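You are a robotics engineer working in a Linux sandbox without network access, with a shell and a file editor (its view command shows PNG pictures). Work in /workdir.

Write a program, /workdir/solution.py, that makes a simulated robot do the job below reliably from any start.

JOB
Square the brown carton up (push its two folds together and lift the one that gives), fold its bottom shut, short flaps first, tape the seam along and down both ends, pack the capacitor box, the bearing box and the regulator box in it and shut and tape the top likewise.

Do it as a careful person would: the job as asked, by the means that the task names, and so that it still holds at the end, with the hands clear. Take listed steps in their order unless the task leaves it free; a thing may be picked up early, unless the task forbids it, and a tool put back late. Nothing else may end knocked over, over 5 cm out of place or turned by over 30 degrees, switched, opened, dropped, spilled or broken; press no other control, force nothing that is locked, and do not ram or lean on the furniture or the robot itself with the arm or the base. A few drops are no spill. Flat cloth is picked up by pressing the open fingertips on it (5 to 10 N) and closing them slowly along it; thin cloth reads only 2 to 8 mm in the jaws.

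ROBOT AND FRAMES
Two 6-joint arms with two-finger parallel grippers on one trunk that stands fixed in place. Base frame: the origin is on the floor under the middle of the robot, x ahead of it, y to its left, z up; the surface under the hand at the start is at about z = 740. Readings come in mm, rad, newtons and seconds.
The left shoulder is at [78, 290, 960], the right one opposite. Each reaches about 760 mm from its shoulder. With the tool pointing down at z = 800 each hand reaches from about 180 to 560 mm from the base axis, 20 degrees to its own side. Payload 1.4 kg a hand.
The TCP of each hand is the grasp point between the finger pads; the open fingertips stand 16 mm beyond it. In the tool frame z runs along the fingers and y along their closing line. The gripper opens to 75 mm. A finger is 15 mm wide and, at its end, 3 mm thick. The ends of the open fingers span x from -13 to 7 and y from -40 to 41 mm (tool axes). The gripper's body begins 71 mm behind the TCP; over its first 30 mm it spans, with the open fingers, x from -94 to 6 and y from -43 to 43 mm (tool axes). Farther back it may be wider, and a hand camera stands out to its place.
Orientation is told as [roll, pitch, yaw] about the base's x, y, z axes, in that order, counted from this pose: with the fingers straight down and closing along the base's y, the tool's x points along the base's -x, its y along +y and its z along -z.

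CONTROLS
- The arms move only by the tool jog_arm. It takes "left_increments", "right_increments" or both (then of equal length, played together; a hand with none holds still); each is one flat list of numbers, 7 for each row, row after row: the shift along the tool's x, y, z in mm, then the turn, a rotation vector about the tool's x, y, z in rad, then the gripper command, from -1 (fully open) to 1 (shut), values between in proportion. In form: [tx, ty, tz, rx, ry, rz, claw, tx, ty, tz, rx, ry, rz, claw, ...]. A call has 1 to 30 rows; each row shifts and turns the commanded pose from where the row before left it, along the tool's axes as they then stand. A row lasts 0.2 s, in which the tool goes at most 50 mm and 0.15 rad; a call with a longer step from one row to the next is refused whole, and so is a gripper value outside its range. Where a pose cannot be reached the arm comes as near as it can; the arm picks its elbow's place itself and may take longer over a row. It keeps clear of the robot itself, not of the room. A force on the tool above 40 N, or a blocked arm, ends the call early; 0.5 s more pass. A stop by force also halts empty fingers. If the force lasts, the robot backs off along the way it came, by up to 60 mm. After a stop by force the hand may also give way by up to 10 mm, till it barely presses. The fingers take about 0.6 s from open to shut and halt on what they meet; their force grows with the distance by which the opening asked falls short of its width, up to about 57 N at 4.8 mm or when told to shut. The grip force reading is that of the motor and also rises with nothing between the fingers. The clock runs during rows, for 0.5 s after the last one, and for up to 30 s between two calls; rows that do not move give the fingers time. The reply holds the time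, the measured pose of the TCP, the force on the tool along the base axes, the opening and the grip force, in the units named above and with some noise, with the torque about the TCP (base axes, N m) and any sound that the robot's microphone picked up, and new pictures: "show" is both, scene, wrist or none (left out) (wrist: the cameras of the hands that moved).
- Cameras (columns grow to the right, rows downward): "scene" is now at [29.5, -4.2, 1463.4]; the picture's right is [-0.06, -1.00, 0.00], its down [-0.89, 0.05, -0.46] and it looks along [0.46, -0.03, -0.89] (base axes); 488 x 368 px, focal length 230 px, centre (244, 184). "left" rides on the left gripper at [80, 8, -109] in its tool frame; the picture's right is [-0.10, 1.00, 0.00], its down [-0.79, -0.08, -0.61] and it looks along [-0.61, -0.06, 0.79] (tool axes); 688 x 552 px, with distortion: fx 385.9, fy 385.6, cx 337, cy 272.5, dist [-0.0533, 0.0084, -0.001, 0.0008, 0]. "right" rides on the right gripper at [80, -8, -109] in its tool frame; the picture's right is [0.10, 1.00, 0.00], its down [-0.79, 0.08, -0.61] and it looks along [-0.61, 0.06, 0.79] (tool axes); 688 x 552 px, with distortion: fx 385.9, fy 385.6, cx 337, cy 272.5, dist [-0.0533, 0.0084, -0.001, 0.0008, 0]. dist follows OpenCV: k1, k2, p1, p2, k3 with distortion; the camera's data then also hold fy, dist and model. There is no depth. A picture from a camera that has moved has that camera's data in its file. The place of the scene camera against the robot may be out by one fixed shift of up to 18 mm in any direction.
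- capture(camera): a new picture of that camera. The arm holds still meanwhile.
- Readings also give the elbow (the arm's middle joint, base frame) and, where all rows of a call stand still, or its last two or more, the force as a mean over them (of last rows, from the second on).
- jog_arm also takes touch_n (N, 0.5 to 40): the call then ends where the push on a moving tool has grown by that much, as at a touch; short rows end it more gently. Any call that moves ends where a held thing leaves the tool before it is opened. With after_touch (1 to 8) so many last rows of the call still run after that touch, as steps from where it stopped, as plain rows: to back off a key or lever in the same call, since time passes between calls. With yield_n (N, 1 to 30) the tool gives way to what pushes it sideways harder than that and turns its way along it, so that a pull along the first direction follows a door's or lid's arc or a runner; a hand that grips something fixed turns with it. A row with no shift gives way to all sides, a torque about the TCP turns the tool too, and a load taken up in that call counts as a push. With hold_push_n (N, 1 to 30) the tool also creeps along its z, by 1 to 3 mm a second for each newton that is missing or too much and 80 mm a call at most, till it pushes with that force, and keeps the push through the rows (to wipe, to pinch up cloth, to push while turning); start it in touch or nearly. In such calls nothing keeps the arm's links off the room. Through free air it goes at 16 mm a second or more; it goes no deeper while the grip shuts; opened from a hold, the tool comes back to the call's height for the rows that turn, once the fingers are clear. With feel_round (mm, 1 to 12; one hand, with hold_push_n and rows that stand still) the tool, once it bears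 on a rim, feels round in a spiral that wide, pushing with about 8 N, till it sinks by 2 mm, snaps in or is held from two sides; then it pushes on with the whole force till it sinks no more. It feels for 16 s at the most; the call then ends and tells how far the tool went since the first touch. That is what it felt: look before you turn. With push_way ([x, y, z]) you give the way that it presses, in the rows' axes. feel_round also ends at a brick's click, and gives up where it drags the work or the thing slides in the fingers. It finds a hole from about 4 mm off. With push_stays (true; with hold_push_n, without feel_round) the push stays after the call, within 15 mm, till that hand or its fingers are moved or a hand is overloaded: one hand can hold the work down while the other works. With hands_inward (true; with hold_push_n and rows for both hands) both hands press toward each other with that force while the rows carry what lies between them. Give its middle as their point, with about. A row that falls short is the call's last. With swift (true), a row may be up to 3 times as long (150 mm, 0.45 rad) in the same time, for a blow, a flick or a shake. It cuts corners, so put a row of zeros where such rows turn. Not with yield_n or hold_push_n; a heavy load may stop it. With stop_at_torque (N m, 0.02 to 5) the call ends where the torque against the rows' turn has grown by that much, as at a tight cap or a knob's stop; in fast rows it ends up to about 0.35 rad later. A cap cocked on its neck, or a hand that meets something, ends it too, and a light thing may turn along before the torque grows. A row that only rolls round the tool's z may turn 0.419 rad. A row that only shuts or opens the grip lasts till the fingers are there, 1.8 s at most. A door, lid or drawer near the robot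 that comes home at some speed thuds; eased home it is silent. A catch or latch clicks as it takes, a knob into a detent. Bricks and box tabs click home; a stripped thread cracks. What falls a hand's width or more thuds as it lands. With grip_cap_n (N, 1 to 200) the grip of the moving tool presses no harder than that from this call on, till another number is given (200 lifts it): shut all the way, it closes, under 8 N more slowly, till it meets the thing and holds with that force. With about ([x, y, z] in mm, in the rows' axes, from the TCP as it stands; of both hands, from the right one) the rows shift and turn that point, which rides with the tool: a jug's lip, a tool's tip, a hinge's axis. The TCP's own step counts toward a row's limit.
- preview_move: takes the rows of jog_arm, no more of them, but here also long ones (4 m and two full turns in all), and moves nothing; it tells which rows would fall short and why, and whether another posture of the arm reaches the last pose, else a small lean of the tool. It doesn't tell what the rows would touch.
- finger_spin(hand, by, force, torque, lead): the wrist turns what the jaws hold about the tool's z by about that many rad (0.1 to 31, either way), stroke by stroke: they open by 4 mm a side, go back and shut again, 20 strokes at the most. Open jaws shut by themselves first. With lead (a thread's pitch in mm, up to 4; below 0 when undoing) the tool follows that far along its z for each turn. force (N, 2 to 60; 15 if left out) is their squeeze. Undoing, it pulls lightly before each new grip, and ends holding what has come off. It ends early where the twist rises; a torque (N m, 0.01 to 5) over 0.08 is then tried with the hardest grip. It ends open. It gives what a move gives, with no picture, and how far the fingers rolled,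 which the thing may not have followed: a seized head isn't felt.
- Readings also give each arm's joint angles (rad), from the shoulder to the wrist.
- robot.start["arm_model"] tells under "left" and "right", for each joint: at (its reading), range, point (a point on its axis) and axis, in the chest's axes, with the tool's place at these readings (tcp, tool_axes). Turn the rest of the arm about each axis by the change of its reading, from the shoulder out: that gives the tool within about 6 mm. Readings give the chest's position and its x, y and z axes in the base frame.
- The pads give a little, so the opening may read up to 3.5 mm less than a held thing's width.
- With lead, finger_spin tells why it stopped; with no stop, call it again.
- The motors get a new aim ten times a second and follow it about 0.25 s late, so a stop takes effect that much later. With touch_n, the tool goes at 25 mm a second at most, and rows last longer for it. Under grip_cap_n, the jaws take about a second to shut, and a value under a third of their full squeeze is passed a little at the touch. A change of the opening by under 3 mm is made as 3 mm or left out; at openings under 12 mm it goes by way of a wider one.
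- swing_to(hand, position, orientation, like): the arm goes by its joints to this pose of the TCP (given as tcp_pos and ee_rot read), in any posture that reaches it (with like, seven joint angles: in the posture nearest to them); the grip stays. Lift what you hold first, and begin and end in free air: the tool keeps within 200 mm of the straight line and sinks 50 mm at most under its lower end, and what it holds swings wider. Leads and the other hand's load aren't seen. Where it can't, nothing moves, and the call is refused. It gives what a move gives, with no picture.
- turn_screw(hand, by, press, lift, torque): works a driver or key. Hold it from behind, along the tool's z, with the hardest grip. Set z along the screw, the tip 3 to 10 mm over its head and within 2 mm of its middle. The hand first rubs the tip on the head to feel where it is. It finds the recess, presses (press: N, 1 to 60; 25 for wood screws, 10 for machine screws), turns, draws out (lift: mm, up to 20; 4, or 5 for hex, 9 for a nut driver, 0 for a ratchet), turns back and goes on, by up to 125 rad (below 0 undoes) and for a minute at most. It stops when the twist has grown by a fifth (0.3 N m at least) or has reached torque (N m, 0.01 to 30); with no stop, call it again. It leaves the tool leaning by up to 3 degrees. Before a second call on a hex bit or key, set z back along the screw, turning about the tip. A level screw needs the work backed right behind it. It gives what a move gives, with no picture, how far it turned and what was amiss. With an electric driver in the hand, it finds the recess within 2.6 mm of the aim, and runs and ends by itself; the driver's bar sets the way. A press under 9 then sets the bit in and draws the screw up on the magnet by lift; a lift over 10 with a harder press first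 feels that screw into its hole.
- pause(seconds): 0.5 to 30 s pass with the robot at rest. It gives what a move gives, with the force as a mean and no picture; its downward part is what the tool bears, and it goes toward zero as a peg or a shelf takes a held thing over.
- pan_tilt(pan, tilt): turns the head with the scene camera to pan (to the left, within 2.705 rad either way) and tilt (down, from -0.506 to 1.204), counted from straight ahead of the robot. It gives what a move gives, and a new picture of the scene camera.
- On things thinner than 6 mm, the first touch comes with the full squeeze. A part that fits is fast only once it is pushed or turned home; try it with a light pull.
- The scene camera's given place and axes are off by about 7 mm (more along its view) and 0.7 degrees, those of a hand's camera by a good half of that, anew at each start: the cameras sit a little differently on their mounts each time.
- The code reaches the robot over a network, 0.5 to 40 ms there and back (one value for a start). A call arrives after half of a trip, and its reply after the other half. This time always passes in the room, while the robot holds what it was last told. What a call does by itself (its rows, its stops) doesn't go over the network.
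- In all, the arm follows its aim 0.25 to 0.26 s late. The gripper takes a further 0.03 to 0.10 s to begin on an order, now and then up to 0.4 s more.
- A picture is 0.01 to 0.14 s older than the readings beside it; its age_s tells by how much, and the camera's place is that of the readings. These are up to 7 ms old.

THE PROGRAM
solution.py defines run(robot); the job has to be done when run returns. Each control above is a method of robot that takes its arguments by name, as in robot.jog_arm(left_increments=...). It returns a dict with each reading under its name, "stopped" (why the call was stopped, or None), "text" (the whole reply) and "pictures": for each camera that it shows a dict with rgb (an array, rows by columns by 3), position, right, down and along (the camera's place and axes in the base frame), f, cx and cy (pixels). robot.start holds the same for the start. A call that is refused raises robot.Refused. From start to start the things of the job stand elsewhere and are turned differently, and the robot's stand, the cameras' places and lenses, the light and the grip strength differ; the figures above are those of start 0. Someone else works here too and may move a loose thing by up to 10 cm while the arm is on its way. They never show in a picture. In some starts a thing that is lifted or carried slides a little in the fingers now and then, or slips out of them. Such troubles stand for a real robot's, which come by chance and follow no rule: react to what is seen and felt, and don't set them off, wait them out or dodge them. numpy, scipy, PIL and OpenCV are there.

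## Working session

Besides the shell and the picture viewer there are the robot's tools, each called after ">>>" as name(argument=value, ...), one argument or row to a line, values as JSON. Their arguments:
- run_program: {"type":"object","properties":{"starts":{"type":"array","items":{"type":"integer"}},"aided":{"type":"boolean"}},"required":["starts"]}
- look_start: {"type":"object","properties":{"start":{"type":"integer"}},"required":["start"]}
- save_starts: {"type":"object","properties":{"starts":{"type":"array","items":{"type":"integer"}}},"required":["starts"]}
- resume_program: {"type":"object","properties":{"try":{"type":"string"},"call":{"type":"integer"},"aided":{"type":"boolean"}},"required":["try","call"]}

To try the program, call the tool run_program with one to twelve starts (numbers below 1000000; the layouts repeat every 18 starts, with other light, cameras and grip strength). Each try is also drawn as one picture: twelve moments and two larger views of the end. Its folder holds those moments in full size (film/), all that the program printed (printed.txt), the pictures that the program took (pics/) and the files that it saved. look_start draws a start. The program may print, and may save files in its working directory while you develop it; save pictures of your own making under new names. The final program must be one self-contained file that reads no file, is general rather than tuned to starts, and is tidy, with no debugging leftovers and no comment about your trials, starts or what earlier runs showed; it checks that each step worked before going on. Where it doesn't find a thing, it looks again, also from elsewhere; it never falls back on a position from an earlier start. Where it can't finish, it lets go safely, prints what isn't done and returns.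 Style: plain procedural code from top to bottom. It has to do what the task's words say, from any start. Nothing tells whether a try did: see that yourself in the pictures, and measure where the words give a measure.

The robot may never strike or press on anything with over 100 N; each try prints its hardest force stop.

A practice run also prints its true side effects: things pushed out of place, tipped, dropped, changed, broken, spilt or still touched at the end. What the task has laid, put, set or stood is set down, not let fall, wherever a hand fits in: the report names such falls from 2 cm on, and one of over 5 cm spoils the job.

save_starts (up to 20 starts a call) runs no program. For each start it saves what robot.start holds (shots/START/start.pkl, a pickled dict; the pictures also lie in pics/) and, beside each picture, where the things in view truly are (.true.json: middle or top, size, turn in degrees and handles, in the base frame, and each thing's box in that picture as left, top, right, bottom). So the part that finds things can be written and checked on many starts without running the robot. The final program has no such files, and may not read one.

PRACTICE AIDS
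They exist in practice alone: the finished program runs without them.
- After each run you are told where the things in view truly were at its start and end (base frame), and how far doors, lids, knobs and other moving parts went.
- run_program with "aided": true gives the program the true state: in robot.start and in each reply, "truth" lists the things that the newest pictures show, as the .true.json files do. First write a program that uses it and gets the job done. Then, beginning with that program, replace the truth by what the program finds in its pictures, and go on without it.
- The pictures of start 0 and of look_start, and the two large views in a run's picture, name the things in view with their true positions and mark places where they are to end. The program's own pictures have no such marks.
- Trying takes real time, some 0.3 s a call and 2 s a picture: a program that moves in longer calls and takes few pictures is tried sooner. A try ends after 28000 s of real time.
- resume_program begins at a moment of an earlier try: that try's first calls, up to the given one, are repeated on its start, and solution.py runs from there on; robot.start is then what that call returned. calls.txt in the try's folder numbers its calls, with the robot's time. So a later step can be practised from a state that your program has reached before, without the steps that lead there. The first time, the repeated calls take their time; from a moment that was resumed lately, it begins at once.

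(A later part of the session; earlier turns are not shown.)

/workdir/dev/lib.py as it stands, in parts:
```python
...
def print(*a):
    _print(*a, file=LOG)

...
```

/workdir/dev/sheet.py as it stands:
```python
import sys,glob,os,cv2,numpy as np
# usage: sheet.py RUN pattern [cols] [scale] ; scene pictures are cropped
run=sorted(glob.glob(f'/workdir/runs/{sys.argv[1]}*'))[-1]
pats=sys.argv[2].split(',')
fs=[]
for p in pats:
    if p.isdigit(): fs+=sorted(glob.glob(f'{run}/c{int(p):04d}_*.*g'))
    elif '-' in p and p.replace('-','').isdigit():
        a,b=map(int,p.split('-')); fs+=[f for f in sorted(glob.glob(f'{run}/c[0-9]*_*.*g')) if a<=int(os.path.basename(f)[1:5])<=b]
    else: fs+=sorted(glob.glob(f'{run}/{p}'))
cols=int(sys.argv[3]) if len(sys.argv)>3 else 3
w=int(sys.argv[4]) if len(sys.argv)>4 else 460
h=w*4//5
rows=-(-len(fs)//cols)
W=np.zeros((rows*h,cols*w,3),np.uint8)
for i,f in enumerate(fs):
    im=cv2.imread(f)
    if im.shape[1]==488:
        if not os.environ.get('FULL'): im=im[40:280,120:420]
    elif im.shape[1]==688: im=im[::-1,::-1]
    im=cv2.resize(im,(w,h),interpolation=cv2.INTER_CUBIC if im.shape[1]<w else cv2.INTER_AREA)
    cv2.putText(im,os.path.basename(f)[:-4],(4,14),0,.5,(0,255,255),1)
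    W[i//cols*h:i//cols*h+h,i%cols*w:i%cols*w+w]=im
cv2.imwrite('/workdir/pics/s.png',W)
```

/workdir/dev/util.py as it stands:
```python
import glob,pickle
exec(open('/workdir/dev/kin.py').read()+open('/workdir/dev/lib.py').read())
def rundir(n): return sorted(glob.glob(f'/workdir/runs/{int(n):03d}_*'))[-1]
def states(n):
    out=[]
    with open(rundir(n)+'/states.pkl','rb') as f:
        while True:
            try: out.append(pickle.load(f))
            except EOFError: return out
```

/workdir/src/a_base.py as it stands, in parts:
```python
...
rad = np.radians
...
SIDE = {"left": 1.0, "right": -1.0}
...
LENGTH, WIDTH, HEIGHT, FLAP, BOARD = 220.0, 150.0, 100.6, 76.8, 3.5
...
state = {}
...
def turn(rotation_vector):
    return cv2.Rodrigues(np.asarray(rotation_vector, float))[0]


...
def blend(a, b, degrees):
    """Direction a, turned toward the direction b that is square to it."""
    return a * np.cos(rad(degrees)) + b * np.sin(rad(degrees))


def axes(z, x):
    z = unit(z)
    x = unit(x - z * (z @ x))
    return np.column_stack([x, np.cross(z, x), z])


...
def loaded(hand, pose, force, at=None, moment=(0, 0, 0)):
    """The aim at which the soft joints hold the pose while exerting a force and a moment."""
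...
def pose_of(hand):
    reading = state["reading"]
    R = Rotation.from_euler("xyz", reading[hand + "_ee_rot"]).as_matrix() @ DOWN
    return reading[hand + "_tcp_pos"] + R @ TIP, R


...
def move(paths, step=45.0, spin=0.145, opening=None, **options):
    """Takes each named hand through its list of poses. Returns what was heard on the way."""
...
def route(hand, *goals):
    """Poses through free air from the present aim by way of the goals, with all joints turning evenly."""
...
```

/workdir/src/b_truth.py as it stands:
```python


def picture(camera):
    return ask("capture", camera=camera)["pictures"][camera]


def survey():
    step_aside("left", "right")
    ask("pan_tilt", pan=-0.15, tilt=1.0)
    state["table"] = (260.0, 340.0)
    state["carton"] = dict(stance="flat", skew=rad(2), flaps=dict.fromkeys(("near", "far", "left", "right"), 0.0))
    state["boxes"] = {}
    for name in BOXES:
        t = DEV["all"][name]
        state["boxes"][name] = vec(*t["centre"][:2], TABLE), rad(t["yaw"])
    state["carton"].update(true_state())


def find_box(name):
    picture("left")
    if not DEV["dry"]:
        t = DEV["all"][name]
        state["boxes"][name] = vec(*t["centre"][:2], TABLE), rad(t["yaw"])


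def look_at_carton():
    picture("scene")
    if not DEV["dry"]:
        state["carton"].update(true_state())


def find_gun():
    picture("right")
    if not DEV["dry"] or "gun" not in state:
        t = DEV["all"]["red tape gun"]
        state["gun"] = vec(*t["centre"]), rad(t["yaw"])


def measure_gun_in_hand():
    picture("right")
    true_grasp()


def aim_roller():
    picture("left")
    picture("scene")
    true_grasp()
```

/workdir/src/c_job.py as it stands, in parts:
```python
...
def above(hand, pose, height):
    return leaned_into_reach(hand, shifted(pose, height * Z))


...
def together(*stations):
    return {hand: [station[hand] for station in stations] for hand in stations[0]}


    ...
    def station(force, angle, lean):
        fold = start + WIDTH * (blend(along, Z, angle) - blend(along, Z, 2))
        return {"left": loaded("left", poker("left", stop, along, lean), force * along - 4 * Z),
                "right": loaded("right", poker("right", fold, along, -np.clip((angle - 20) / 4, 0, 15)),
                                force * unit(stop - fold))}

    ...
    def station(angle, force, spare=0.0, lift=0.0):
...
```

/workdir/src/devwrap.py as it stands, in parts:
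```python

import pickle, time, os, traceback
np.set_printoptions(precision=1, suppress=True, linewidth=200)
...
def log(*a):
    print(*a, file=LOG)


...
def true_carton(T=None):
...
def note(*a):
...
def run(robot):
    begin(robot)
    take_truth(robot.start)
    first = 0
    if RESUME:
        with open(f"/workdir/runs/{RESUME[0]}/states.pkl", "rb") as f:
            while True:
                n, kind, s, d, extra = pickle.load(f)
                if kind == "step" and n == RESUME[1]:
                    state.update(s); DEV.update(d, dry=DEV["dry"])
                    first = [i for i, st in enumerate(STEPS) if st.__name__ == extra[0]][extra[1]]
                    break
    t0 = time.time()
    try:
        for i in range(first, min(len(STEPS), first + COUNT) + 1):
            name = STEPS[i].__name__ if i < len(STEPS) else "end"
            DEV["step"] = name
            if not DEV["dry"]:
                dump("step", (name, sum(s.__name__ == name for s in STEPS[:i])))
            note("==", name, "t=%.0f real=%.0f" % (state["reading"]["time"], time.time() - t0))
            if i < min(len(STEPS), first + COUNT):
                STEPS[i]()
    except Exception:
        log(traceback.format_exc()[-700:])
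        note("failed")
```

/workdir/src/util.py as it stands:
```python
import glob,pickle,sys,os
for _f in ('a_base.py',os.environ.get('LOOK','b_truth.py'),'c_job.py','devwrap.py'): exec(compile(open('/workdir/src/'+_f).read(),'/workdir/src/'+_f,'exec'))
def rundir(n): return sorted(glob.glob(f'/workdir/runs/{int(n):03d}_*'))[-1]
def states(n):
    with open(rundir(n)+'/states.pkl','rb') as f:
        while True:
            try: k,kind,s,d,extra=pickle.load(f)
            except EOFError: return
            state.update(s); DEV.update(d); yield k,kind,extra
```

>>> run_program(
  starts=[17,3],
  aided=true,
)

```text
start 17: the program ran to its end; ended at 296 s after 162 calls; force stops 0; side effects: none; picture: runs/054_start17/film.png
truly, at the start (base frame, mm): brown carton middle [290.0, -25.0, 742.0], turned -90.0 degrees; capacitor box middle [392.0, 158.0, 758.0], turned -68.0 degrees; brown carton inside top [245.0, -25.0, 818.0], turned -90.0 degrees; bearing box middle [414.0, 297.0, 754.0], turned 44.0 degrees; regulator box middle [501.0, 176.0, 762.0], turned 169.0 degrees; brown carton left wall middle [290.0, 10.0, 748.0], turned to 2.0 degrees (shut 90.0, open 0.0); brown carton front bottom flap middle [201.0, -25.0, 742.0], turned to 0.0 degrees (shut 90.0, open 0.0); brown carton left bottom flap middle [205.0, 10.0, 748.0], turned to 0.0 degrees (shut 90.0, open 0.0); brown carton back wall middle [290.0, -175.0, 751.0], turned to 178.0 degrees (shut 90.0, open 0.0); brown carton back bottom flap middle [201.0, -175.0, 751.0], turned to 0.0 degrees (shut 90.0, open 0.0); brown carton left top flap middle [375.0, 10.0, 748.0], turned to 0.0 degrees (shut 90.0, open 0.0); brown carton front top flap middle [379.0, -25.0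, 742.0], turned to 0.0 degrees (shut 90.0, open 0.0); brown carton back top flap middle [379.0, -175.0, 751.0], turned to 0.0 degrees (shut 90.0, open 0.0); carton leaflet middle [669.0, -100.0, 873.0], turned -90.0 degrees; red tape gun middle [304.0, -466.0, 769.0], turned 10.0 degrees
truly, at the end (base frame, mm): brown carton middle [317.0, -87.0, 866.0], turned -77.0 degrees; capacitor box middle [510.0, 281.0, 758.0], turned 1.0 degrees; brown carton inside top [392.0, -69.0, 911.0], turned -77.0 degrees; bearing box middle [414.0, 297.0, 754.0], turned 44.0 degrees; regulator box middle [315.0, 280.0, 762.0], turned -179.0 degrees; brown carton front bottom flap middle [354.0, -78.0, 917.0], turned to 90.3 degrees (shut 90.0, open 0.0); brown carton front top flap middle [317.0, -86.0, 778.0], turned to 0.4 degrees (shut 90.0, open 0.0); brown carton left bottom flap middle [375.0, -1.0, 912.0], turned to 92.1 degrees (shut 90.0, open 0.0); brown carton back bottom flap middle [431.0, -67.0, 917.0], turned to 90.3 degrees (shut 90.0, open 0.0); brown carton left wall middle [368.0, 37.0, 866.0], turned to 87.4 degrees (shut 90.0, open 0.0); brown carton back wall middle [468.0, -58.0, 866.0], turned to 92.6 degrees (shut 90.0, open 0.0); brown carton left top flap middle [368.0, 37.0, 782.0], turned to 0.0 degrees (shut 90.0, open 0.0); brown carton back top flap middle [468.0, -58.0, 778.0], turned to 1.0 degrees (shut 90.0, open 0.0); carton leaflet middle [669.0, -100.0, 873.0], turned -90.0 degrees
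truly, parts that move: brown carton left wall turns from 90 (shut) to 0 (open) degrees: 2 at the start, 2 to 132.7 on the way, 87.4 at the end; brown carton front bottom flap turns from 90 (shut) to 0 (open) degrees: 0 at the start, 0 to 90.3 on the way, 90.3 at the end; brown carton left bottom flap turns from 90 (shut) to 0 (open) degrees: 0 at the start, -0.6 to 172 on the way, 92.1 at the end; brown carton back wall turns from 90 (shut) to 0 (open) degrees: 178 at the start, 47.3 to 178 on the way, 92.6 at the end; brown carton back bottom flap turns from 90 (shut) to 0 (open) degrees: 0 at the start, -5 to 90.3 on the way, 90.3 at the end; brown carton left top flap turns from 90 (shut) to 0 (open) degrees: 0 at the start, 0 to 0 on the way, 0 at the end; brown carton front top flap turns from 90 (shut) to 0 (open) degrees: 0 at the start, -0.9 to 1.6 on the way, 0.4 at the end; brown carton back top flap turns from 90 (shut) to 0 (open) degrees: 0 at the start, 0 to 4.7 on the way, 1 at the end

start 3: the program ran to its end; ended at 66 s after 38 calls; force stops 0; side effects: none; picture: runs/054_start3/film.png
truly, at the start (base frame, mm): capacitor box middle [516.0, -5.0, 758.0], turned 11.0 degrees; brown carton inside top [482.0, -195.0, 818.0], turned -103.0 degrees; bearing box middle [303.0, -87.0, 754.0], turned 14.0 degrees; regulator box middle [454.0, 195.0, 762.0], turned -26.0 degrees; brown carton back bottom flap middle [405.0, -331.0, 751.0], turned to 0.0 degrees (shut 90.0, open 0.0); brown carton front bottom flap middle [439.0, -185.0, 742.0], turned to 0.0 degrees (shut 90.0, open 0.0); brown carton left bottom flap middle [451.0, -152.0, 748.0], turned to 0.0 degrees (shut 90.0, open 0.0); brown carton right bottom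 flap middle [400.0, -366.0, 744.0], turned to -0.0 degrees (shut 90.0, open 0.0); brown carton back wall middle [491.0, -351.0, 751.0], turned to 178.0 degrees (shut 90.0, open 0.0); brown carton left wall middle [533.0, -171.0, 748.0], turned to 2.0 degrees (shut 90.0, open 0.0); brown carton back top flap middle [578.0, -372.0, 751.0], turned to 0.0 degrees (shut 90.0, open 0.0); brown carton front top flap middle [612.0, -226.0, 742.0], turned to 0.0 degrees (shut 90.0, open 0.0); brown carton left top flap middle [616.0, -191.0, 748.0], turned to 0.0 degrees (shut 90.0, open 0.0)
truly, at the end (base frame, mm): brown carton middle [447.0, -54.0, 742.0], turned -89.0 degrees; capacitor box middle [414.0, 281.0, 758.0], turned 2.0 degrees; brown carton inside top [402.0, -55.0, 819.0], turned -89.0 degrees; bearing box middle [499.0, 283.0, 754.0], turned 0.0 degrees; regulator box middle [315.0, 283.0, 762.0], turned 0.0 degrees; brown carton left wall middle [446.0, -19.0, 748.0], turned to 2.0 degrees (shut 90.0, open 0.0); brown carton left bottom flap middle [361.0, -21.0, 748.0], turned to 0.3 degrees (shut 90.0, open 0.0); brown carton left top flap middle [531.0, -17.0, 748.0], turned to 0.2 degrees (shut 90.0, open 0.0); brown carton front bottom flap middle [358.0, -56.0, 742.0], turned to -0.0 degrees (shut 90.0, open 0.0); brown carton front top flap middle [535.0, -52.0, 742.0], turned to 0.2 degrees (shut 90.0, open 0.0); brown carton back wall middle [450.0, -204.0, 751.0], turned to 178.0 degrees (shut 90.0, open 0.0); brown carton right bottom flap middle [366.0, -241.0, 744.0], turned to -0.1 degrees (shut 90.0, open 0.0); brown carton back bottom flap middle [361.0, -206.0, 751.0], turned to 0.5 degrees (shut 90.0, open 0.0); brown carton back top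 flap middle [539.0, -202.0, 751.0], turned to 0.2 degrees (shut 90.0, open 0.0); red tape gun middle [472.0, -609.0, 769.0], turned -7.0 degrees; carton leaflet middle [847.0, -215.0, 873.0], turned -88.0 degrees
truly, parts that move: brown carton back bottom flap turns from 90 (shut) to 0 (open) degrees: 0 at the start, 0 to 0.5 on the way, 0.5 at the end; brown carton front bottom flap turns from 90 (shut) to 0 (open) degrees: 0 at the start, 0 to 0 on the way, -0 at the end; brown carton left bottom flap turns from 90 (shut) to 0 (open) degrees: 0 at the start, 0 to 0.3 on the way, 0.3 at the end; brown carton right bottom flap turns from 90 (shut) to 0 (open) degrees: -0 at the start, -0.1 to -0 on the way, -0.1 at the end; brown carton back wall turns from 90 (shut) to 0 (open) degrees: 178 at the start, 178 to 178 on the way, 178 at the end; brown carton left wall turns from 90 (shut) to 0 (open) degrees: 2 at the start, 2 to 2 on the way, 2 at the end; brown carton back top flap turns from 90 (shut) to 0 (open) degrees: 0 at the start, 0 to 0.2 on the way, 0.2 at the end; brown carton front top flap turns from 90 (shut) to 0 (open) degrees: 0 at the start, 0 to 0.2 on the way, 0.2 at the end
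```

```bash
cd /workdir; for r in 054 055; do ./l $r | grep -v " F " | cut -c1-190; done
```

```text
/workdir/runs/054_start3
  0 == survey t=0 real=0 | w=2  [ 508. -278.  746.] yaw -103
  2 == clear_work_place t=3 real=2 | w=2  [ 508. -278.  746.] yaw -103
  30 == square_up t=45 real=29 | w=2  [ 508. -278.  746.] yaw -103
  35 span 362.7554934587771 | w=2  [ 438. -141.  759.] yaw -91 tilt [ 3. -1. 87.]
  36 span 353.8062299464888 | w=2  [ 439. -141.  761.] yaw -91 tilt [ 4. -1. 86.]
  37 span 365.10501416014483 | w=2  [ 438. -137.  784.] yaw -91 tilt [11. -1. 79.]
  ## 38 ['stopped in row 20 (right hand): the arm was blocked (hand on something outside); the commanded pose is now the measured one']

    STEPS[i]()
    ~~~~~~~~^^
  File "solution.py", line 473, in square_up
    move(together(*(station(*numbers) for numbers in stations)), step=12, spin=0.07)
    ~~~~^^^^^^^^^^^^^^^^^^^^^^^^^^^^^^^^^^^^^^^^^^^^^^^^^^^^^^^^^^^^^^^^^^^^^^^^^^^^
  File "solution.py", line 216, in move
    require(not trouble or "left the tool" in trouble, f"a move was stopped ({trouble})")
    ~~~~~~~^^^^^^^^^^^^^^^^^^^^^^^^^^^^^^^^^^^^^^^^^^^^^^^^^^^^^^^^^^^^^^^^^^^^^^^^^^^^^^
  File "solution.py", line 262, in require
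    raise RuntimeError(failure)
RuntimeError: a move was stopped (stopped in row 20 (right hand): the arm was blocked (hand on something outside); the commanded pose is now the measured one)

  38 failed | w=2  [ 448. -129.  746.] yaw -89
ls: cannot access '/workdir/runs/055*': No such file or directory
cat: /log.txt: No such file or directory
```

```bash
cd /workdir; cat > l <<'E'
#!/bin/bash
# l [run[_startK]] : prints logs
n=${1:-$(ls /workdir/runs | tail -1 | cut -c1-3)}; n=${n/./_start}; [[ $n == *start* ]] || n="${n}_*"
for d in /workdir/runs/$n; do echo "#### $(basename $d)"; cat $d/log.txt; done
E
sed -i 's|^def rundir.*|def rundir(n):\n    a=str(n).split("."); return sorted(glob.glob(f"/workdir/runs/{int(a[0]):03d}_start"+(a[1] if len(a)>1 else "*")))[-1]|' src/util.py
sed -i 's|^run=.*|a=sys.argv[1].split("."); run=sorted(glob.glob(f"/workdir/runs/{int(a[0]):03d}_start"+(a[1] if len(a)>1 else "*")))[-1]|' dev/sheet.py
sed -i 's|^R=None.*|R=None; n=${2/./_start}; [[ $n == *start* ]] \|\| n="${n}_*"; [ -n "$2" ] \&\& R="(\x27$(basename $(ls -d ../runs/$n \| tail -1))\x27,$3)"|' src/mk
sed -i 's|log(traceback.format_exc()\[-700:\])|log(" < ".join(f"{f.name}:{f.lineno}" for f in traceback.extract_tb(sys.exc_info()[2])[:0:-1]), repr(sys.exc_info()[1]))|; s|^import pickle, time|import sys, pickle, time|' src/devwrap.py
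./l 054.17 | grep -v " F " | cut -c1-190
```

```text
#### 054_start17
  0 == survey t=0 real=0 | w=2  [ 290. -100.  746.] yaw -90
  2 == clear_work_place t=3 real=2 | w=2  [ 290. -100.  746.] yaw -90
  22 == square_up t=31 real=21 | w=2  [ 290. -100.  746.] yaw -90
  27 span 355.5774571868027 | w=2  [ 427. -129.  759.] yaw -89 tilt [ 4. -0. 86.]
  28 span 346.52318469851934 | w=2  [ 427. -128.  760.] yaw -89 tilt [ 4. -0. 86.]
  29 span 359.3552325934995 | w=2  [ 427. -124.  783.] yaw -89 tilt [11. -0. 79.]
  30 span 166.6351997672223 | w=133  [433.   6. 804.] yaw -90 tilt [-2. -0. 88.]
  33 == stand_on_top_flaps t=56 real=43 | w=69  [433. -73. 814.] yaw -90
  38 tipped | w=70 bb=5 tb=2 [ 361. -125.  866.] yaw -92
  42 == fold_right_flap t=76 real=57 | w=70  [ 361. -125.  866.] yaw -92
  65 == fold_left_flap t=108 real=93 | w=87 br=103 [367. -38. 866.] yaw -92
  87 == take_gun t=140 real=126 | w=88 bl=92 br=82 [367. -28. 866.] yaw -92
  grasp [-39.5 -19.9 -24.4] [ 0.5 -2.6  2.4]
  96 == crease_far_flap t=157 real=140 | w=88 bl=92 br=82 [367. -28. 866.] yaw -92
  103 rolled [-1.4  0.4  0.4] | w=91 bb=85 bl=92 br=89 tb=5 [ 407. -246.  866.] yaw -66
  107 == crease_near_flap t=183 real=178 | w=89 bb=46 bl=92 br=87 [ 402. -247.  866.] yaw -67
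  114 rolled [0.9 1.8 0.2] | w=88 bb=46 bf=83 bl=92 br=89 tb=3 [ 407. -237.  866.] yaw -65
  118 == press_flaps t=205 real=209 | w=88 bb=46 bf=45 bl=92 br=89 [ 411. -235.  866.] yaw -64
  121 press 2.9641089329432635 | w=88 bb=48 bf=54 bl=92 br=89 [ 410. -236.  866.] yaw -64
  122 press 2.815815969434022 | w=88 bb=58 bf=62 bl=92 br=89 [ 410. -236.  866.] yaw -64
  123 press 1.720669745315141 | w=88 bb=75 bf=76 bl=92 br=89 [ 410. -236.  866.] yaw -64
  124 press 0.08367030603108958 | w=88 bb=90 bf=89 bl=92 br=90 [ 410. -236.  866.] yaw -64
  125 == start_tape t=213 real=219 | w=87 bb=90 bf=89 bl=92 br=90 [ 410. -236.  867.] yaw -64
  grasp [-38.4 -16.6 -23.7] [ 0.5 -2.5  2.3]
  129 roll (124, -55, -10, -5, 0) heard: rip | w=87 bb=90 bf=89 bl=92 br=90 [ 410. -236.  866.] yaw -64 roller [120.   1. -49.] lean -11 true [126.   0. -51.]
  130 roll (124, -5, -5, -5, 0) heard: rip | w=87 bb=90 bf=89 bl=92 br=90 [ 410. -236.  866.] yaw -64 roller [120.   2.  -5.] lean -6 true [127.  -1.  -7.]
  131 roll (110, 18, -2, 0, 1)  | w=87 bb=90 bf=89 bl=92 br=90 [ 410. -236.  866.] yaw -64 roller [113.   3.  19.] lean -2 true [117.   2.  18.]
  ## 132 ['heard: rip, rip']
  132 roll (35, 12, 0, -1, 12) heard: rip, rip | w=87 bb=90 bf=90 bl=92 br=90 [ 411. -236.  866.] yaw -64 roller [38. -3. 11.] lean 0 true [41. -1. 12.]
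  133 == hold_far_edge t=226 real=237 | w=87 bb=90 bf=90 bl=92 [ 411. -236.  866.] yaw -64
  133 [(39, 90, 30, 20), (33, 90, 30, 28), (42, 90, 38, 20), (34, 90, 38, 28), (38, 90, 46, 20), (29, 90, 46, 28), (30, 65, 30, 20), (24, 65, 30, 28), (29, 65, 38, 20), (21, 65, 38, 28), (29
  136 == finish_tape t=231 real=244 | w=87 bb=90 bf=90 bl=92 [ 411. -236.  866.] yaw -64
  ## 137 ['heard: rip, rip, rip, rip']
  137 roll (-90, 12, 30, -0.3, 5) heard: rip, rip, rip, rip | w=87 bb=90 bf=90 bl=92 [ 411. -236.  866.] yaw -64 roller [-92.   0.  14.] lean 29 true [-91.   0.  12.]
  138 roll (-131, -16, 48, 0, 0) heard: rip | w=87 bb=90 bf=90 bl=92 [ 411. -236.  866.] yaw -64 roller [-132.    1.  -10.] lean 47 true [-130.    4.  -13.]
  139 roll (-124, -16, 48, 3, 0)  | w=87 bb=90 bf=90 bl=92 [ 411. -236.  866.] yaw -64 roller [-123.    0.   -9.] lean 48 true [-124.    3.  -12.]
  140 roll (-124, -35, 48, 4, 0)  | w=87 bb=90 bf=90 bl=92 [ 411. -236.  866.] yaw -64 roller [-123.    1.  -23.] lean 48 true [-126.    4.  -27.]
  141 roll (-124, -58, 48, 4, 0)  | w=87 bb=90 bf=90 bl=92 [ 411. -236.  866.] yaw -64 roller [-123.    1.  -47.] lean 47 true [-125.    4.  -51.]
  ## 143 ['heard: snap']
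  143 roll (-124, -58, 35, 4, 0) heard: snap | w=87 bb=90 bf=90 bl=92 [ 416. -237.  866.] yaw -62 roller [-125.    3.  -49.] lean 36 true [-128.    5.  -52.]
  144 roll (-165, 50, 25, 0, 0)  | w=87 bb=90 bf=90 bl=92 [ 415. -237.  867.] yaw -62 roller [-171.    8.   55.] lean 24 true [-173.    9.   51.]
  144 == leave_tape t=248 real=268 | w=87 bb=90 bf=90 bl=92 [ 415. -237.  867.] yaw -62
  148 == rest_gun t=256 real=277 | w=87 bb=90 bf=90 bl=92 [ 416. -238.  867.] yaw -62
  153 == lay_on_side t=272 real=290 | w=87 bb=90 bf=90 bl=92 [ 416. -237.  866.] yaw -62
  156 squeezed | w=87 bb=90 bf=90 bl=92 [ 417. -236.  867.] yaw -65
  157 half | w=87 bb=90 bf=90 bl=92 [ 378. -144.  875.] yaw -67 tilt [  4. -86.  -0.]
  158 turned | w=87 bb=90 bf=90 bl=92 [391. -73. 867.] yaw -76
  159 down | w=87 bb=90 bf=90 bl=92 [393. -72. 866.] yaw -77
  161 == stand_upright t=290 real=307 | w=87 bb=90 bf=90 bl=92 [393. -72. 866.] yaw -77
  ## 162 ["stopped in row 26 (right hand): the arm was blocked (arm near the robot's body); the commanded pose is now the measured one"]
  ~~~~^^^^^^^^^^^^^^^^^^^^^^^^^^^^^^^^^^^^^^^^^^^^^^^^^^^^^^^^^^^^^
          + [(start - 55 * across + height * Z, R) for height in (60, 10)]}, opening=75)
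          ^^^^^^^^^^^^^^^^^^^^^^^^^^^^^^^^^^^^^^^^^^^^^^^^^^^^^^^^^^^^^^^^^^^^^^^^^^^^^^
  File "solution.py", line 216, in move
    require(not trouble or "left the tool" in trouble, f"a move was stopped ({trouble})")
    ~~~~~~~^^^^^^^^^^^^^^^^^^^^^^^^^^^^^^^^^^^^^^^^^^^^^^^^^^^^^^^^^^^^^^^^^^^^^^^^^^^^^^
  File "solution.py", line 262, in require
    raise RuntimeError(failure)
RuntimeError: a move was stopped (stopped in row 26 (right hand): the arm was blocked (arm near the robot's body); the commanded pose is now the measured one)

  162 failed | w=87 bb=90 bf=90 bl=92 [393. -72. 866.] yaw -77
```

```bash
cd /workdir/src; cat > rel <<'E'
#!/usr/bin/env python3
exec(open('/workdir/src/util.py').read())
a,b=map(int,sys.argv[2].split('-'))
for k,kind,extra in states(sys.argv[1]):
    if a<=k<=b and kind=='jog_arm':
        c,C,th=true_carton()
        print(k,*[x for h in SIDE for x in (h[0],pose_of(h)[0].round(),'rel',(C.T@(pose_of(h)[0]-c)).round(),'F',np.round(state['reading'][h+'_ft_force']))],c.round(),'w=%.0f'%np.degrees(th))
E
chmod +x rel; ./rel 54.17 155-160; ./rel 54.17 24-30;  ./rel 54.3 32-38; cd ..; python3 dev/sheet.py 54.17 142,148 2 640
```

```text
155 l [ 347. -107.  870.] rel [-147.   -3.    1.] F [ 0. -0.  2.] r [ 487. -368.  870.] rel [149.  -4.   1.] F [0. 0. 1.] [ 416. -237.  866.] w=87
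156 l [ 364. -135.  873.] rel [-114.   -6.   -5.] F [-4. 11.  1.] r [ 469. -338.  864.] rel [114.   3.   3.] F [ 3. -7.  0.] [ 417. -236.  867.] w=87
157 l [392. -33. 897.] rel [-96. -30.  55.] F [-0.  4. -3.] r [ 444. -238.  905.] rel [114. -22.  24.] F [ 4. -6. -0.] [ 378. -144.  875.] w=87
158 l [423.  36. 846.] rel [-98.  21.  58.] F [-6.  5.  1.] r [ 440. -179.  846.] rel [114.  21.  22.] F [-2. -7. -0.] [391. -73. 867.] w=87
159 l [430.  73. 820.] rel [-133.   47.   69.] F [-1. -1.  0.] r [ 429. -211.  820.] rel [143.  47.   4.] F [-3.  0.  0.] [393. -72. 866.] w=87
160 l [333. 300. 999.] rel [-376. -133.   26.] F [ 3. -1.  2.] r [ 332. -359. 1000.] rel [ 265. -134. -124.] F [ 2. -0.  2.] [393. -72. 866.] w=87
24 l [294. 102. 813.] rel [-202.    4.   67.] F [ 2. -0.  0.] r [ 292. -303.  813.] rel [203.   2.  66.] F [ 1. -0.  1.] [ 290. -100.  746.] w=2
25 l [295. 101. 740.] rel [-201.    5.   -6.] F [1. 2. 8.] r [ 292. -303.  739.] rel [203.   2.  -8.] F [ 0. -0.  7.] [ 290. -100.  746.] w=2
26 l [428.  46. 743.] rel [-175.    4.   -3.] F [-4.  7.  1.] r [ 432. -315.  741.] rel [186.   0.  -6.] F [-3. -6.  2.] [ 427. -129.  746.] w=2
27 l [428.  44. 744.] rel [-173.    5.   -3.] F [ 0. 11.  4.] r [ 430. -311.  765.] rel [183.   0.  -5.] F [ -0. -12.  -1.] [ 427. -129.  759.] w=2
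28 l [430.  39. 744.] rel [-168.    6.   -3.] F [-4. 24.  6.] r [ 431. -306.  769.] rel [178.   1.  -4.] F [  1. -25.   1.] [ 427. -128.  760.] w=2
29 l [428.  47. 741.] rel [-176.    4.   -7.] F [1. 6. 5.] r [ 430. -305.  815.] rel [183.   0.  -4.] F [-3. -8. -0.] [ 427. -124.  783.] w=2
30 l [430.  59. 739.] rel [-51.  -3. -68.] F [-2.  6.  4.] r [430. -68. 847.] rel [72. -3. 45.] F [-6. -4.  2.] [433.   6. 804.] w=133
32 l [556. -84. 816.] rel [-200.    2.   70.] F [ 6. -3.  1.] r [ 461. -473.  815.] rel [200.  -1.  69.] F [-3.  2.  0.] [ 508. -278.  746.] w=2
33 l [557. -85. 745.] rel [-199.    3.   -2.] F [-10.   5.   3.] r [ 466. -475.  741.] rel [201.   4.  -5.] F [-3.  1.  1.] [ 508. -278.  746.] w=2
34 l [439.  40. 742.] rel [-183.   -4.   -7.] F [ 6.  3. -0.] r [ 435. -328.  740.] rel [185.  -0.  -4.] F [ 1. -7. -0.] [ 439. -143.  747.] w=2
35 l [438.  38. 741.] rel [-180.   -4.   -8.] F [-1. 13.  6.] r [ 433. -324.  764.] rel [182.  -1.  -4.] F [ -1. -13.  -1.] [ 438. -141.  759.] w=2
36 l [438.  34. 743.] rel [-176.   -4.   -7.] F [ 1. 25.  4.] r [ 435. -319.  767.] rel [178.  -0.  -4.] F [ -2. -24.   2.] [ 439. -141.  761.] w=2
37 l [438.  41. 741.] rel [-183.   -4.   -9.] F [2. 5. 4.] r [ 434. -317.  814.] rel [182.   0.  -4.] F [-0. -8. -1.] [ 438. -137.  784.] w=2
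38 l [439.  54. 741.] rel [-183.   -5.   -5.] F [-1.  2.  0.] r [ 453. -279.  895.] rel [151.   2. 148.] F [3. 0. 0.] [ 448. -129.  746.] w=2
```

View /workdir/pics/s.png

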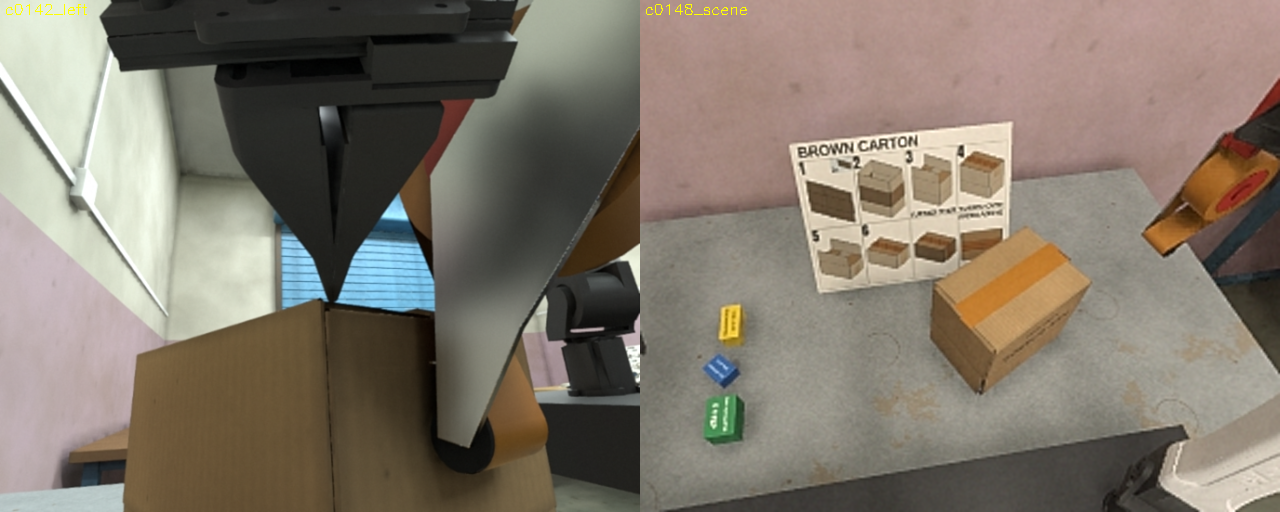

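```bash
cd /workdir; python3 - <<'E'
import cv2,numpy as np,glob
a=cv2.imread('runs/052_start17/c0147_scene.png')[130:230,245:345]; b=cv2.imread('runs/054_start17/c0148_scene.png')[130:230,245:345]
c=cv2.imread('runs/054_start17/c0161_scene.png')[130:230,190:290]
cv2.imwrite('pics/s.png',cv2.resize(np.hstack([a,b,c]),None,fx=5,fy=5,interpolation=cv2.INTER_CUBIC))
print(sorted(glob.glob('runs/054_start17/c*png')))
E
```

```text
['runs/054_start17/c0002_scene.png', 'runs/054_start17/c0004_left.png', 'runs/054_start17/c0014_left.png', 'runs/054_start17/c0023_scene.png', 'runs/054_start17/c0033_scene.png', 'runs/054_start17/c0042_scene.png', 'runs/054_start17/c0065_scene.png', 'runs/054_start17/c0087_scene.png', 'runs/054_start17/c0088_right.png', 'runs/054_start17/c0090_right.png', 'runs/054_start17/c0096_right.png', 'runs/054_start17/c0098_left.png', 'runs/054_start17/c0107_scene.png', 'runs/054_start17/c0109_left.png', 'runs/054_start17/c0118_scene.png', 'runs/054_start17/c0120_left.png', 'runs/054_start17/c0125_scene.png', 'runs/054_start17/c0127_left.png', 'runs/054_start17/c0128_scene.png', 'runs/054_start17/c0133_left.png', 'runs/054_start17/c0142_left.png', 'runs/054_start17/c0148_scene.png', 'runs/054_start17/c0154_scene.png', 'runs/054_start17/c0161_scene.png']
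```

View /workdir/pics/s.png

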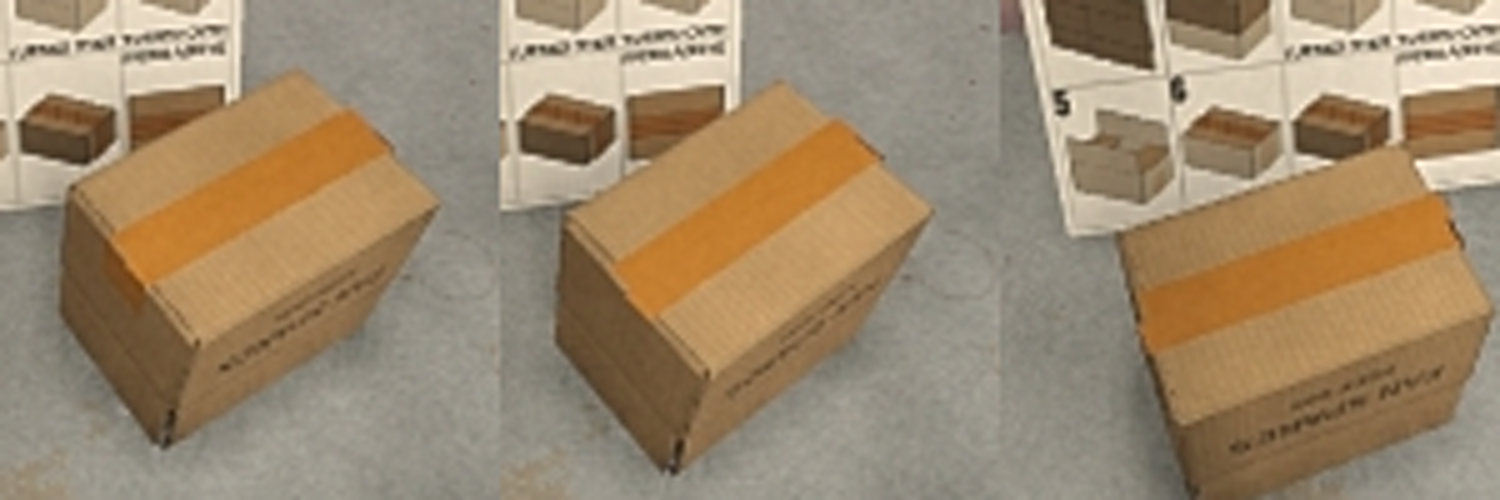

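```bash
cd /workdir/src; cp c_job.py /tmp/c_job.keep; ./sub c_job.py <<'E'
    move(together(*(station(angle, 8, lift=18) for angle in (0, 15, 30, 45))), step=20, spin=0.1)
...
    note("turned")
===>
    for angle in (0, 0, 5, 10, 20, 30, 45, 60, 75, 88):
        move(together(station(angle, 8, lift=25)), step=20, spin=0.1)
        note("a", angle)
        if angle in (5, 30): picture("left"); picture("right")
E
./mk 5 054.17 153
```

```text
dry end 228 calls 93 s 
```

>>> resume_program(
  try="054_start17",
  call=153,
  aided=true,
)

```text
start 17: the program ran to its end; ended at 301 s after 21 calls; force stops 0; side effects: none; picture: runs/055_start17/film.png
truly, at the start (base frame, mm): brown carton middle [290.0, -25.0, 742.0], turned -90.0 degrees; capacitor box middle [392.0, 158.0, 758.0], turned -68.0 degrees; brown carton inside top [245.0, -25.0, 818.0], turned -90.0 degrees; bearing box middle [414.0, 297.0, 754.0], turned 44.0 degrees; regulator box middle [501.0, 176.0, 762.0], turned 169.0 degrees; brown carton left wall middle [290.0, 10.0, 748.0], turned to 2.0 degrees (shut 90.0, open 0.0); brown carton front bottom flap middle [201.0, -25.0, 742.0], turned to 0.0 degrees (shut 90.0, open 0.0); brown carton left bottom flap middle [205.0, 10.0, 748.0], turned to 0.0 degrees (shut 90.0, open 0.0); brown carton back wall middle [290.0, -175.0, 751.0], turned to 178.0 degrees (shut 90.0, open 0.0); brown carton back bottom flap middle [201.0, -175.0, 751.0], turned to 0.0 degrees (shut 90.0, open 0.0); brown carton left top flap middle [375.0, 10.0, 748.0], turned to 0.0 degrees (shut 90.0, open 0.0); brown carton front top flap middle [379.0, -25.0, 742.0], turned to 0.0 degrees (shut 90.0, open 0.0); brown carton back top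 flap middle [379.0, -175.0, 751.0], turned to 0.0 degrees (shut 90.0, open 0.0); carton leaflet middle [669.0, -100.0, 873.0], turned -90.0 degrees; red tape gun middle [304.0, -466.0, 769.0], turned 10.0 degrees
truly, at the end (base frame, mm): brown carton middle [297.0, -100.0, 866.0], turned -73.0 degrees; capacitor box middle [510.0, 281.0, 758.0], turned 1.0 degrees; brown carton inside top [371.0, -78.0, 911.0], turned -73.0 degrees; bearing box middle [414.0, 297.0, 754.0], turned 44.0 degrees; regulator box middle [315.0, 280.0, 762.0], turned -179.0 degrees; brown carton front bottom flap middle [334.0, -89.0, 917.0], turned to 90.3 degrees (shut 90.0, open 0.0); brown carton front top flap middle [298.0, -100.0, 778.0], turned to 1.4 degrees (shut 90.0, open 0.0); brown carton left bottom flap middle [349.0, -11.0, 912.0], turned to 92.0 degrees (shut 90.0, open 0.0); brown carton back bottom flap middle [409.0, -73.0, 917.0], turned to 90.3 degrees (shut 90.0, open 0.0); brown carton left wall middle [339.0, 26.0, 866.0], turned to 87.4 degrees (shut 90.0, open 0.0); brown carton left top flap middle [339.0, 26.0, 782.0], turned to -0.0 degrees (shut 90.0, open 0.0); brown carton back wall middle [446.0, -62.0, 866.0], turned to 92.6 degrees (shut 90.0, open 0.0); brown carton back top flap middle [446.0, -62.0, 778.0], turned to -0.8 degrees (shut 90.0, open 0.0)
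truly, parts that move: brown carton left wall turns from 90 (shut) to 0 (open) degrees: 2 at the start, 2 to 132.7 on the way, 87.4 at the end; brown carton front bottom flap turns from 90 (shut) to 0 (open) degrees: 0 at the start, 0 to 90.3 on the way, 90.3 at the end; brown carton left bottom flap turns from 90 (shut) to 0 (open) degrees: 0 at the start, -0.6 to 172 on the way, 92 at the end; brown carton back wall turns from 90 (shut) to 0 (open) degrees: 178 at the start, 47.3 to 178 on the way, 92.6 at the end; brown carton back bottom flap turns from 90 (shut) to 0 (open) degrees: 0 at the start, -5 to 90.3 on the way, 90.3 at the end; brown carton left top flap turns from 90 (shut) to 0 (open) degrees: 0 at the start, 0 to 0 on the way, -0 at the end; brown carton front top flap turns from 90 (shut) to 0 (open) degrees: 0 at the start, -0.9 to 1.6 on the way, 1.4 at the end; brown carton back top flap turns from 90 (shut) to 0 (open) degrees: 0 at the start, -0.8 to 4.7 on the way, -0.8 at the end
```

```bash
cd /workdir; ./l | cut -c1-190; src/rel 55 155-172
```

```text
#### 055_start17
  153 == lay_on_side t=272 real=0 | w=87 bb=90 bf=90 bl=92 [ 416. -237.  866.] yaw -62
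  156 squeezed | w=87 bb=90 bf=90 bl=92 [ 417. -236.  866.] yaw -65
  157 a 0 | w=87 bb=90 bf=90 bl=92 [ 414. -234.  869.] yaw -67
  158 a 0 | w=87 bb=90 bf=90 bl=92 [ 414. -234.  869.] yaw -68
  159 a 5 | w=87 bb=90 bf=90 bl=92 [ 417. -222.  883.] yaw -69 tilt [ -1. -85.  -5.]
  162 a 10 | w=87 bb=90 bf=90 bl=92 br=90 [ 417. -210.  888.] yaw -71 tilt [ -0. -79. -11.]
  163 a 20 | w=87 bb=90 bf=90 bl=92 br=90 [ 400. -198.  876.] yaw -70 tilt [  5. -85.  -0.]
  164 a 30 | w=87 bb=90 bf=90 bl=92 br=90 [ 401. -175.  878.] yaw -73 tilt [  6. -84.  -0.]
  167 a 45 | w=87 bb=90 bf=90 bl=92 br=90 [ 405. -142.  884.] yaw -77 tilt [  9. -81.  -3.]
  168 a 60 | w=87 bb=90 bf=90 bl=92 br=90 [ 397. -107.  866.] yaw -82
  169 a 75 | w=87 bb=90 bf=90 bl=92 br=90 [373. -82. 866.] yaw -73
  170 a 88 | w=87 bb=90 bf=90 bl=92 br=90 tb=2 [376. -81. 866.] yaw -73
  171 down | w=87 bb=90 bf=90 bl=92 br=90 [371. -81. 866.] yaw -73
  173 == stand_upright t=295 real=22 | w=87 bb=90 bf=90 bl=92 br=90 [371. -81. 866.] yaw -73
  ## 174 ['right hand out of reach, approached as far as the arm can: row 27 (row 27: joint 3 at its end (1 is at the shoulder); short by 9.0 mm and 0.0 rad)']
require:262 < move:216 < stand_up:491 < stand_upright:805 RuntimeError('a move was stopped (out of reach)')
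  174 failed | w=87 bb=90 bf=90 bl=92 br=90 [371. -81. 866.] yaw -73
155 l [ 347. -108.  869.] rel [-147.   -3.    1.] F [0. 1. 2.] r [ 487. -368.  870.] rel [149.  -4.   1.] F [ 0. -1.  1.] [ 416. -237.  866.] w=87
156 l [ 365. -135.  873.] rel [-114.   -7.   -4.] F [-4. 10.  1.] r [ 469. -338.  864.] rel [114.   3.   4.] F [ 5. -9. -1.] [ 417. -236.  866.] w=87
157 l [ 367. -131.  880.] rel [-114.   -8.   -4.] F [-2.  6. -4.] r [ 467. -337.  885.] rel [114. -19.   9.] F [ 3. -7. -2.] [ 414. -234.  869.] w=87
158 l [ 367. -131.  880.] rel [-114.   -8.   -4.] F [-2.  6. -3.] r [ 467. -337.  885.] rel [115. -19.   9.] F [ 3. -7. -1.] [ 414. -234.  869.] w=87
159 l [ 372. -119.  892.] rel [-112.   -7.   -6.] F [-1.  4. -3.] r [ 464. -327.  896.] rel [114. -15.   5.] F [  6. -10.  -1.] [ 417. -222.  883.] w=87
162 l [ 375. -107.  895.] rel [-111.   -6.   -6.] F [-2.  3. -3.] r [ 461. -315.  903.] rel [113. -17.   3.] F [ 3. -8. -0.] [ 417. -210.  888.] w=87
163 l [384. -89. 912.] rel [-104.  -46.   21.] F [-1.  4. -2.] r [ 457. -295.  912.] rel [114. -26.  21.] F [ 4. -9. -1.] [ 400. -198.  876.] w=87
164 l [389. -67. 916.] rel [-102.  -50.   21.] F [-1.  4. -2.] r [ 452. -274.  915.] rel [113. -25.  20.] F [ 1. -6.  0.] [ 401. -175.  878.] w=87
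167 l [403. -33. 917.] rel [-101.  -50.   21.] F [-3.  6.  0.] r [ 448. -245.  916.] rel [113. -16.  17.] F [-1. -7.  0.] [ 405. -142.  884.] w=87
168 l [421.   1. 914.] rel [-103.  -48.   39.] F [-4.  6.  1.] r [ 446. -211.  910.] rel [110. -44.  34.] F [ 2. -8.  3.] [ 397. -107.  866.] w=87
169 l [420.  31. 882.] rel [-95. -15.  77.] F [-6.  4.  0.] r [ 457. -171.  910.] rel [110. -43.  54.] F [-1. -8.  8.] [373. -82. 866.] w=87
170 l [421.  33. 854.] rel [-97.  12.  76.] F [-6.  5. -1.] r [ 468. -167.  910.] rel [109. -43.  63.] F [  1. -11.  14.] [376. -81. 866.] w=87
171 l [429.  72. 819.] rel [-130.   47.  100.] F [-2. -1.  1.] r [ 431. -203.  827.] rel [134.  39.  22.] F [-1. -0. -2.] [371. -81. 866.] w=87
172 l [334. 299. 999.] rel [-375. -132.   74.] F [2. 0. 1.] r [ 331. -357. 1000.] rel [ 253. -133. -119.] F [ 3. -0.  2.] [371. -81. 866.] w=87
```

```bash
cd /workdir/src; cp /tmp/c_job.keep c_job.py; cat > /tmp/x.py <<'E'

def lay_on_side():
    carton = state["carton"]
    def station(force, spare=0.0, lift=0.0):
        C = turn(carton["yaw"] * Z)
        middle = carton["at"] + (FLAP + HEIGHT / 2 + lift) * Z
        aims = {}
        for hand, lean, spin in variant:
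            inward, forward = SIDE[hand] * C @ X, C @ blend(Y, -Z, 21)
            R = axes(blend(inward, forward, lean), forward - inward) @ turn(rad(spin) * Z)
            aims[hand] = loaded(hand, (middle - (LENGTH / 2 + BOARD + spare) * inward, R), force * inward)
        return aims
    for variant in ((("left", 24, 0), ("right", 59, 90)), (("left", 24, 0), ("right", 66, 180))):
        look_at_carton()
        state["opening"].update(left=56, right=0)
        move({hand: route(hand, above(hand, pose, 60), pose) for hand, pose in station(0, 25).items()})
        move(together(station(0), station(13)), step=10)
        for force, lift in ((13, 30), (13, 60), (13, 40), (13, 60), (13, 40), (10, 40), (8, 40), (6, 40), (4, 40), (3, 40), (2, 40), (1, 40), (0, 40), (0, 0)):
            move(together(station(force, 0, lift)), step=10)
            note(force, lift)
        for lift in (0, 60, 40, 60, 40):
            move(together(station(0, 25, lift)), step=10)
STEPS = tuple(globals()[f.__name__] for f in STEPS)
E
EXTRA=/tmp/x.py ./mk 1 054.17 153
```

```text
dry end 197 calls 52 s 
```

>>> resume_program(
  try="054_start17",
  call=153,
  aided=true,
)

```text
start 17: the program ran to its end; ended at 324 s after 44 calls; force stops 0; side effects: none; picture: runs/056_start17/film.png
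truly, at the start (base frame, mm): brown carton middle [290.0, -25.0, 742.0], turned -90.0 degrees; capacitor box middle [392.0, 158.0, 758.0], turned -68.0 degrees; brown carton inside top [245.0, -25.0, 818.0], turned -90.0 degrees; bearing box middle [414.0, 297.0, 754.0], turned 44.0 degrees; regulator box middle [501.0, 176.0, 762.0], turned 169.0 degrees; brown carton left wall middle [290.0, 10.0, 748.0], turned to 2.0 degrees (shut 90.0, open 0.0); brown carton front bottom flap middle [201.0, -25.0, 742.0], turned to 0.0 degrees (shut 90.0, open 0.0); brown carton left bottom flap middle [205.0, 10.0, 748.0], turned to 0.0 degrees (shut 90.0, open 0.0); brown carton back wall middle [290.0, -175.0, 751.0], turned to 178.0 degrees (shut 90.0, open 0.0); brown carton back bottom flap middle [201.0, -175.0, 751.0], turned to 0.0 degrees (shut 90.0, open 0.0); brown carton left top flap middle [375.0, 10.0, 748.0], turned to 0.0 degrees (shut 90.0, open 0.0); brown carton front top flap middle [379.0, -25.0, 742.0], turned to 0.0 degrees (shut 90.0, open 0.0); brown carton back top flap middle [379.0, -175.0, 751.0], turned to 0.0 degrees (shut 90.0, open 0.0); carton leaflet middle [669.0, -100.0, 873.0], turned -90.0 degrees; red tape gun middle [304.0, -466.0, 769.0], turned 10.0 degrees
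truly, at the end (base frame, mm): brown carton middle [372.0, -261.0, 866.0], turned -65.0 degrees; capacitor box middle [510.0, 281.0, 758.0], turned 1.0 degrees; brown carton inside top [441.0, -228.0, 911.0], turned -65.0 degrees; bearing box middle [414.0, 297.0, 754.0], turned 44.0 degrees; regulator box middle [315.0, 280.0, 762.0], turned -179.0 degrees; brown carton left wall middle [395.0, -130.0, 866.0], turned to 87.4 degrees (shut 90.0, open 0.0); brown carton right wall middle [490.0, -332.0, 866.0], turned to 87.4 degrees (shut 90.0, open 0.0); brown carton right bottom flap middle [475.0, -297.0, 913.0], turned to 89.9 degrees (shut 90.0, open 0.0); brown carton left bottom flap middle [409.0, -165.0, 912.0], turned to 92.2 degrees (shut 90.0, open 0.0); brown carton left top flap middle [395.0, -130.0, 782.0], turned to 0.0 degrees (shut 90.0, open 0.0); brown carton right top flap middle [490.0, -332.0, 782.0], turned to -0.0 degrees (shut 90.0, open 0.0); brown carton front bottom flap middle [406.0, -244.0, 917.0], turned to 90.2 degrees (shut 90.0, open 0.0); brown carton back bottom flap middle [479.0, -217.0, 917.0], turned to 90.2 degrees (shut 90.0, open 0.0); brown carton back wall middle [513.0, -201.0, 866.0], turned to 92.6 degrees (shut 90.0, open 0.0); brown carton front top flap middle [372.0, -261.0, 778.0], turned to 0.5 degrees (shut 90.0, open 0.0); brown carton back top flap middle [513.0, -201.0, 778.0], turned to 1.2 degrees (shut 90.0, open 0.0)
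truly, parts that move: brown carton left wall turns from 90 (shut) to 0 (open) degrees: 2 at the start, 2 to 87.4 on the way, 87.4 at the end; brown carton front bottom flap turns from 90 (shut) to 0 (open) degrees: 0 at the start, 0 to 90.3 on the way, 90.2 at the end; brown carton left bottom flap turns from 90 (shut) to 0 (open) degrees: 0 at the start, 0 to 92.2 on the way, 92.2 at the end; brown carton back wall turns from 90 (shut) to 0 (open) degrees: 178 at the start, 92.6 to 178 on the way, 92.6 at the end; brown carton back bottom flap turns from 90 (shut) to 0 (open) degrees: 0 at the start, 0 to 90.3 on the way, 90.2 at the end; brown carton left top flap turns from 90 (shut) to 0 (open) degrees: 0 at the start, 0 to 0 on the way, 0 at the end; brown carton front top flap turns from 90 (shut) to 0 (open) degrees: 0 at the start, 0 to 0.6 on the way, 0.5 at the end; brown carton back top flap turns from 90 (shut) to 0 (open) degrees: 0 at the start, 0 to 1.3 on the way, 1.2 at the end
```

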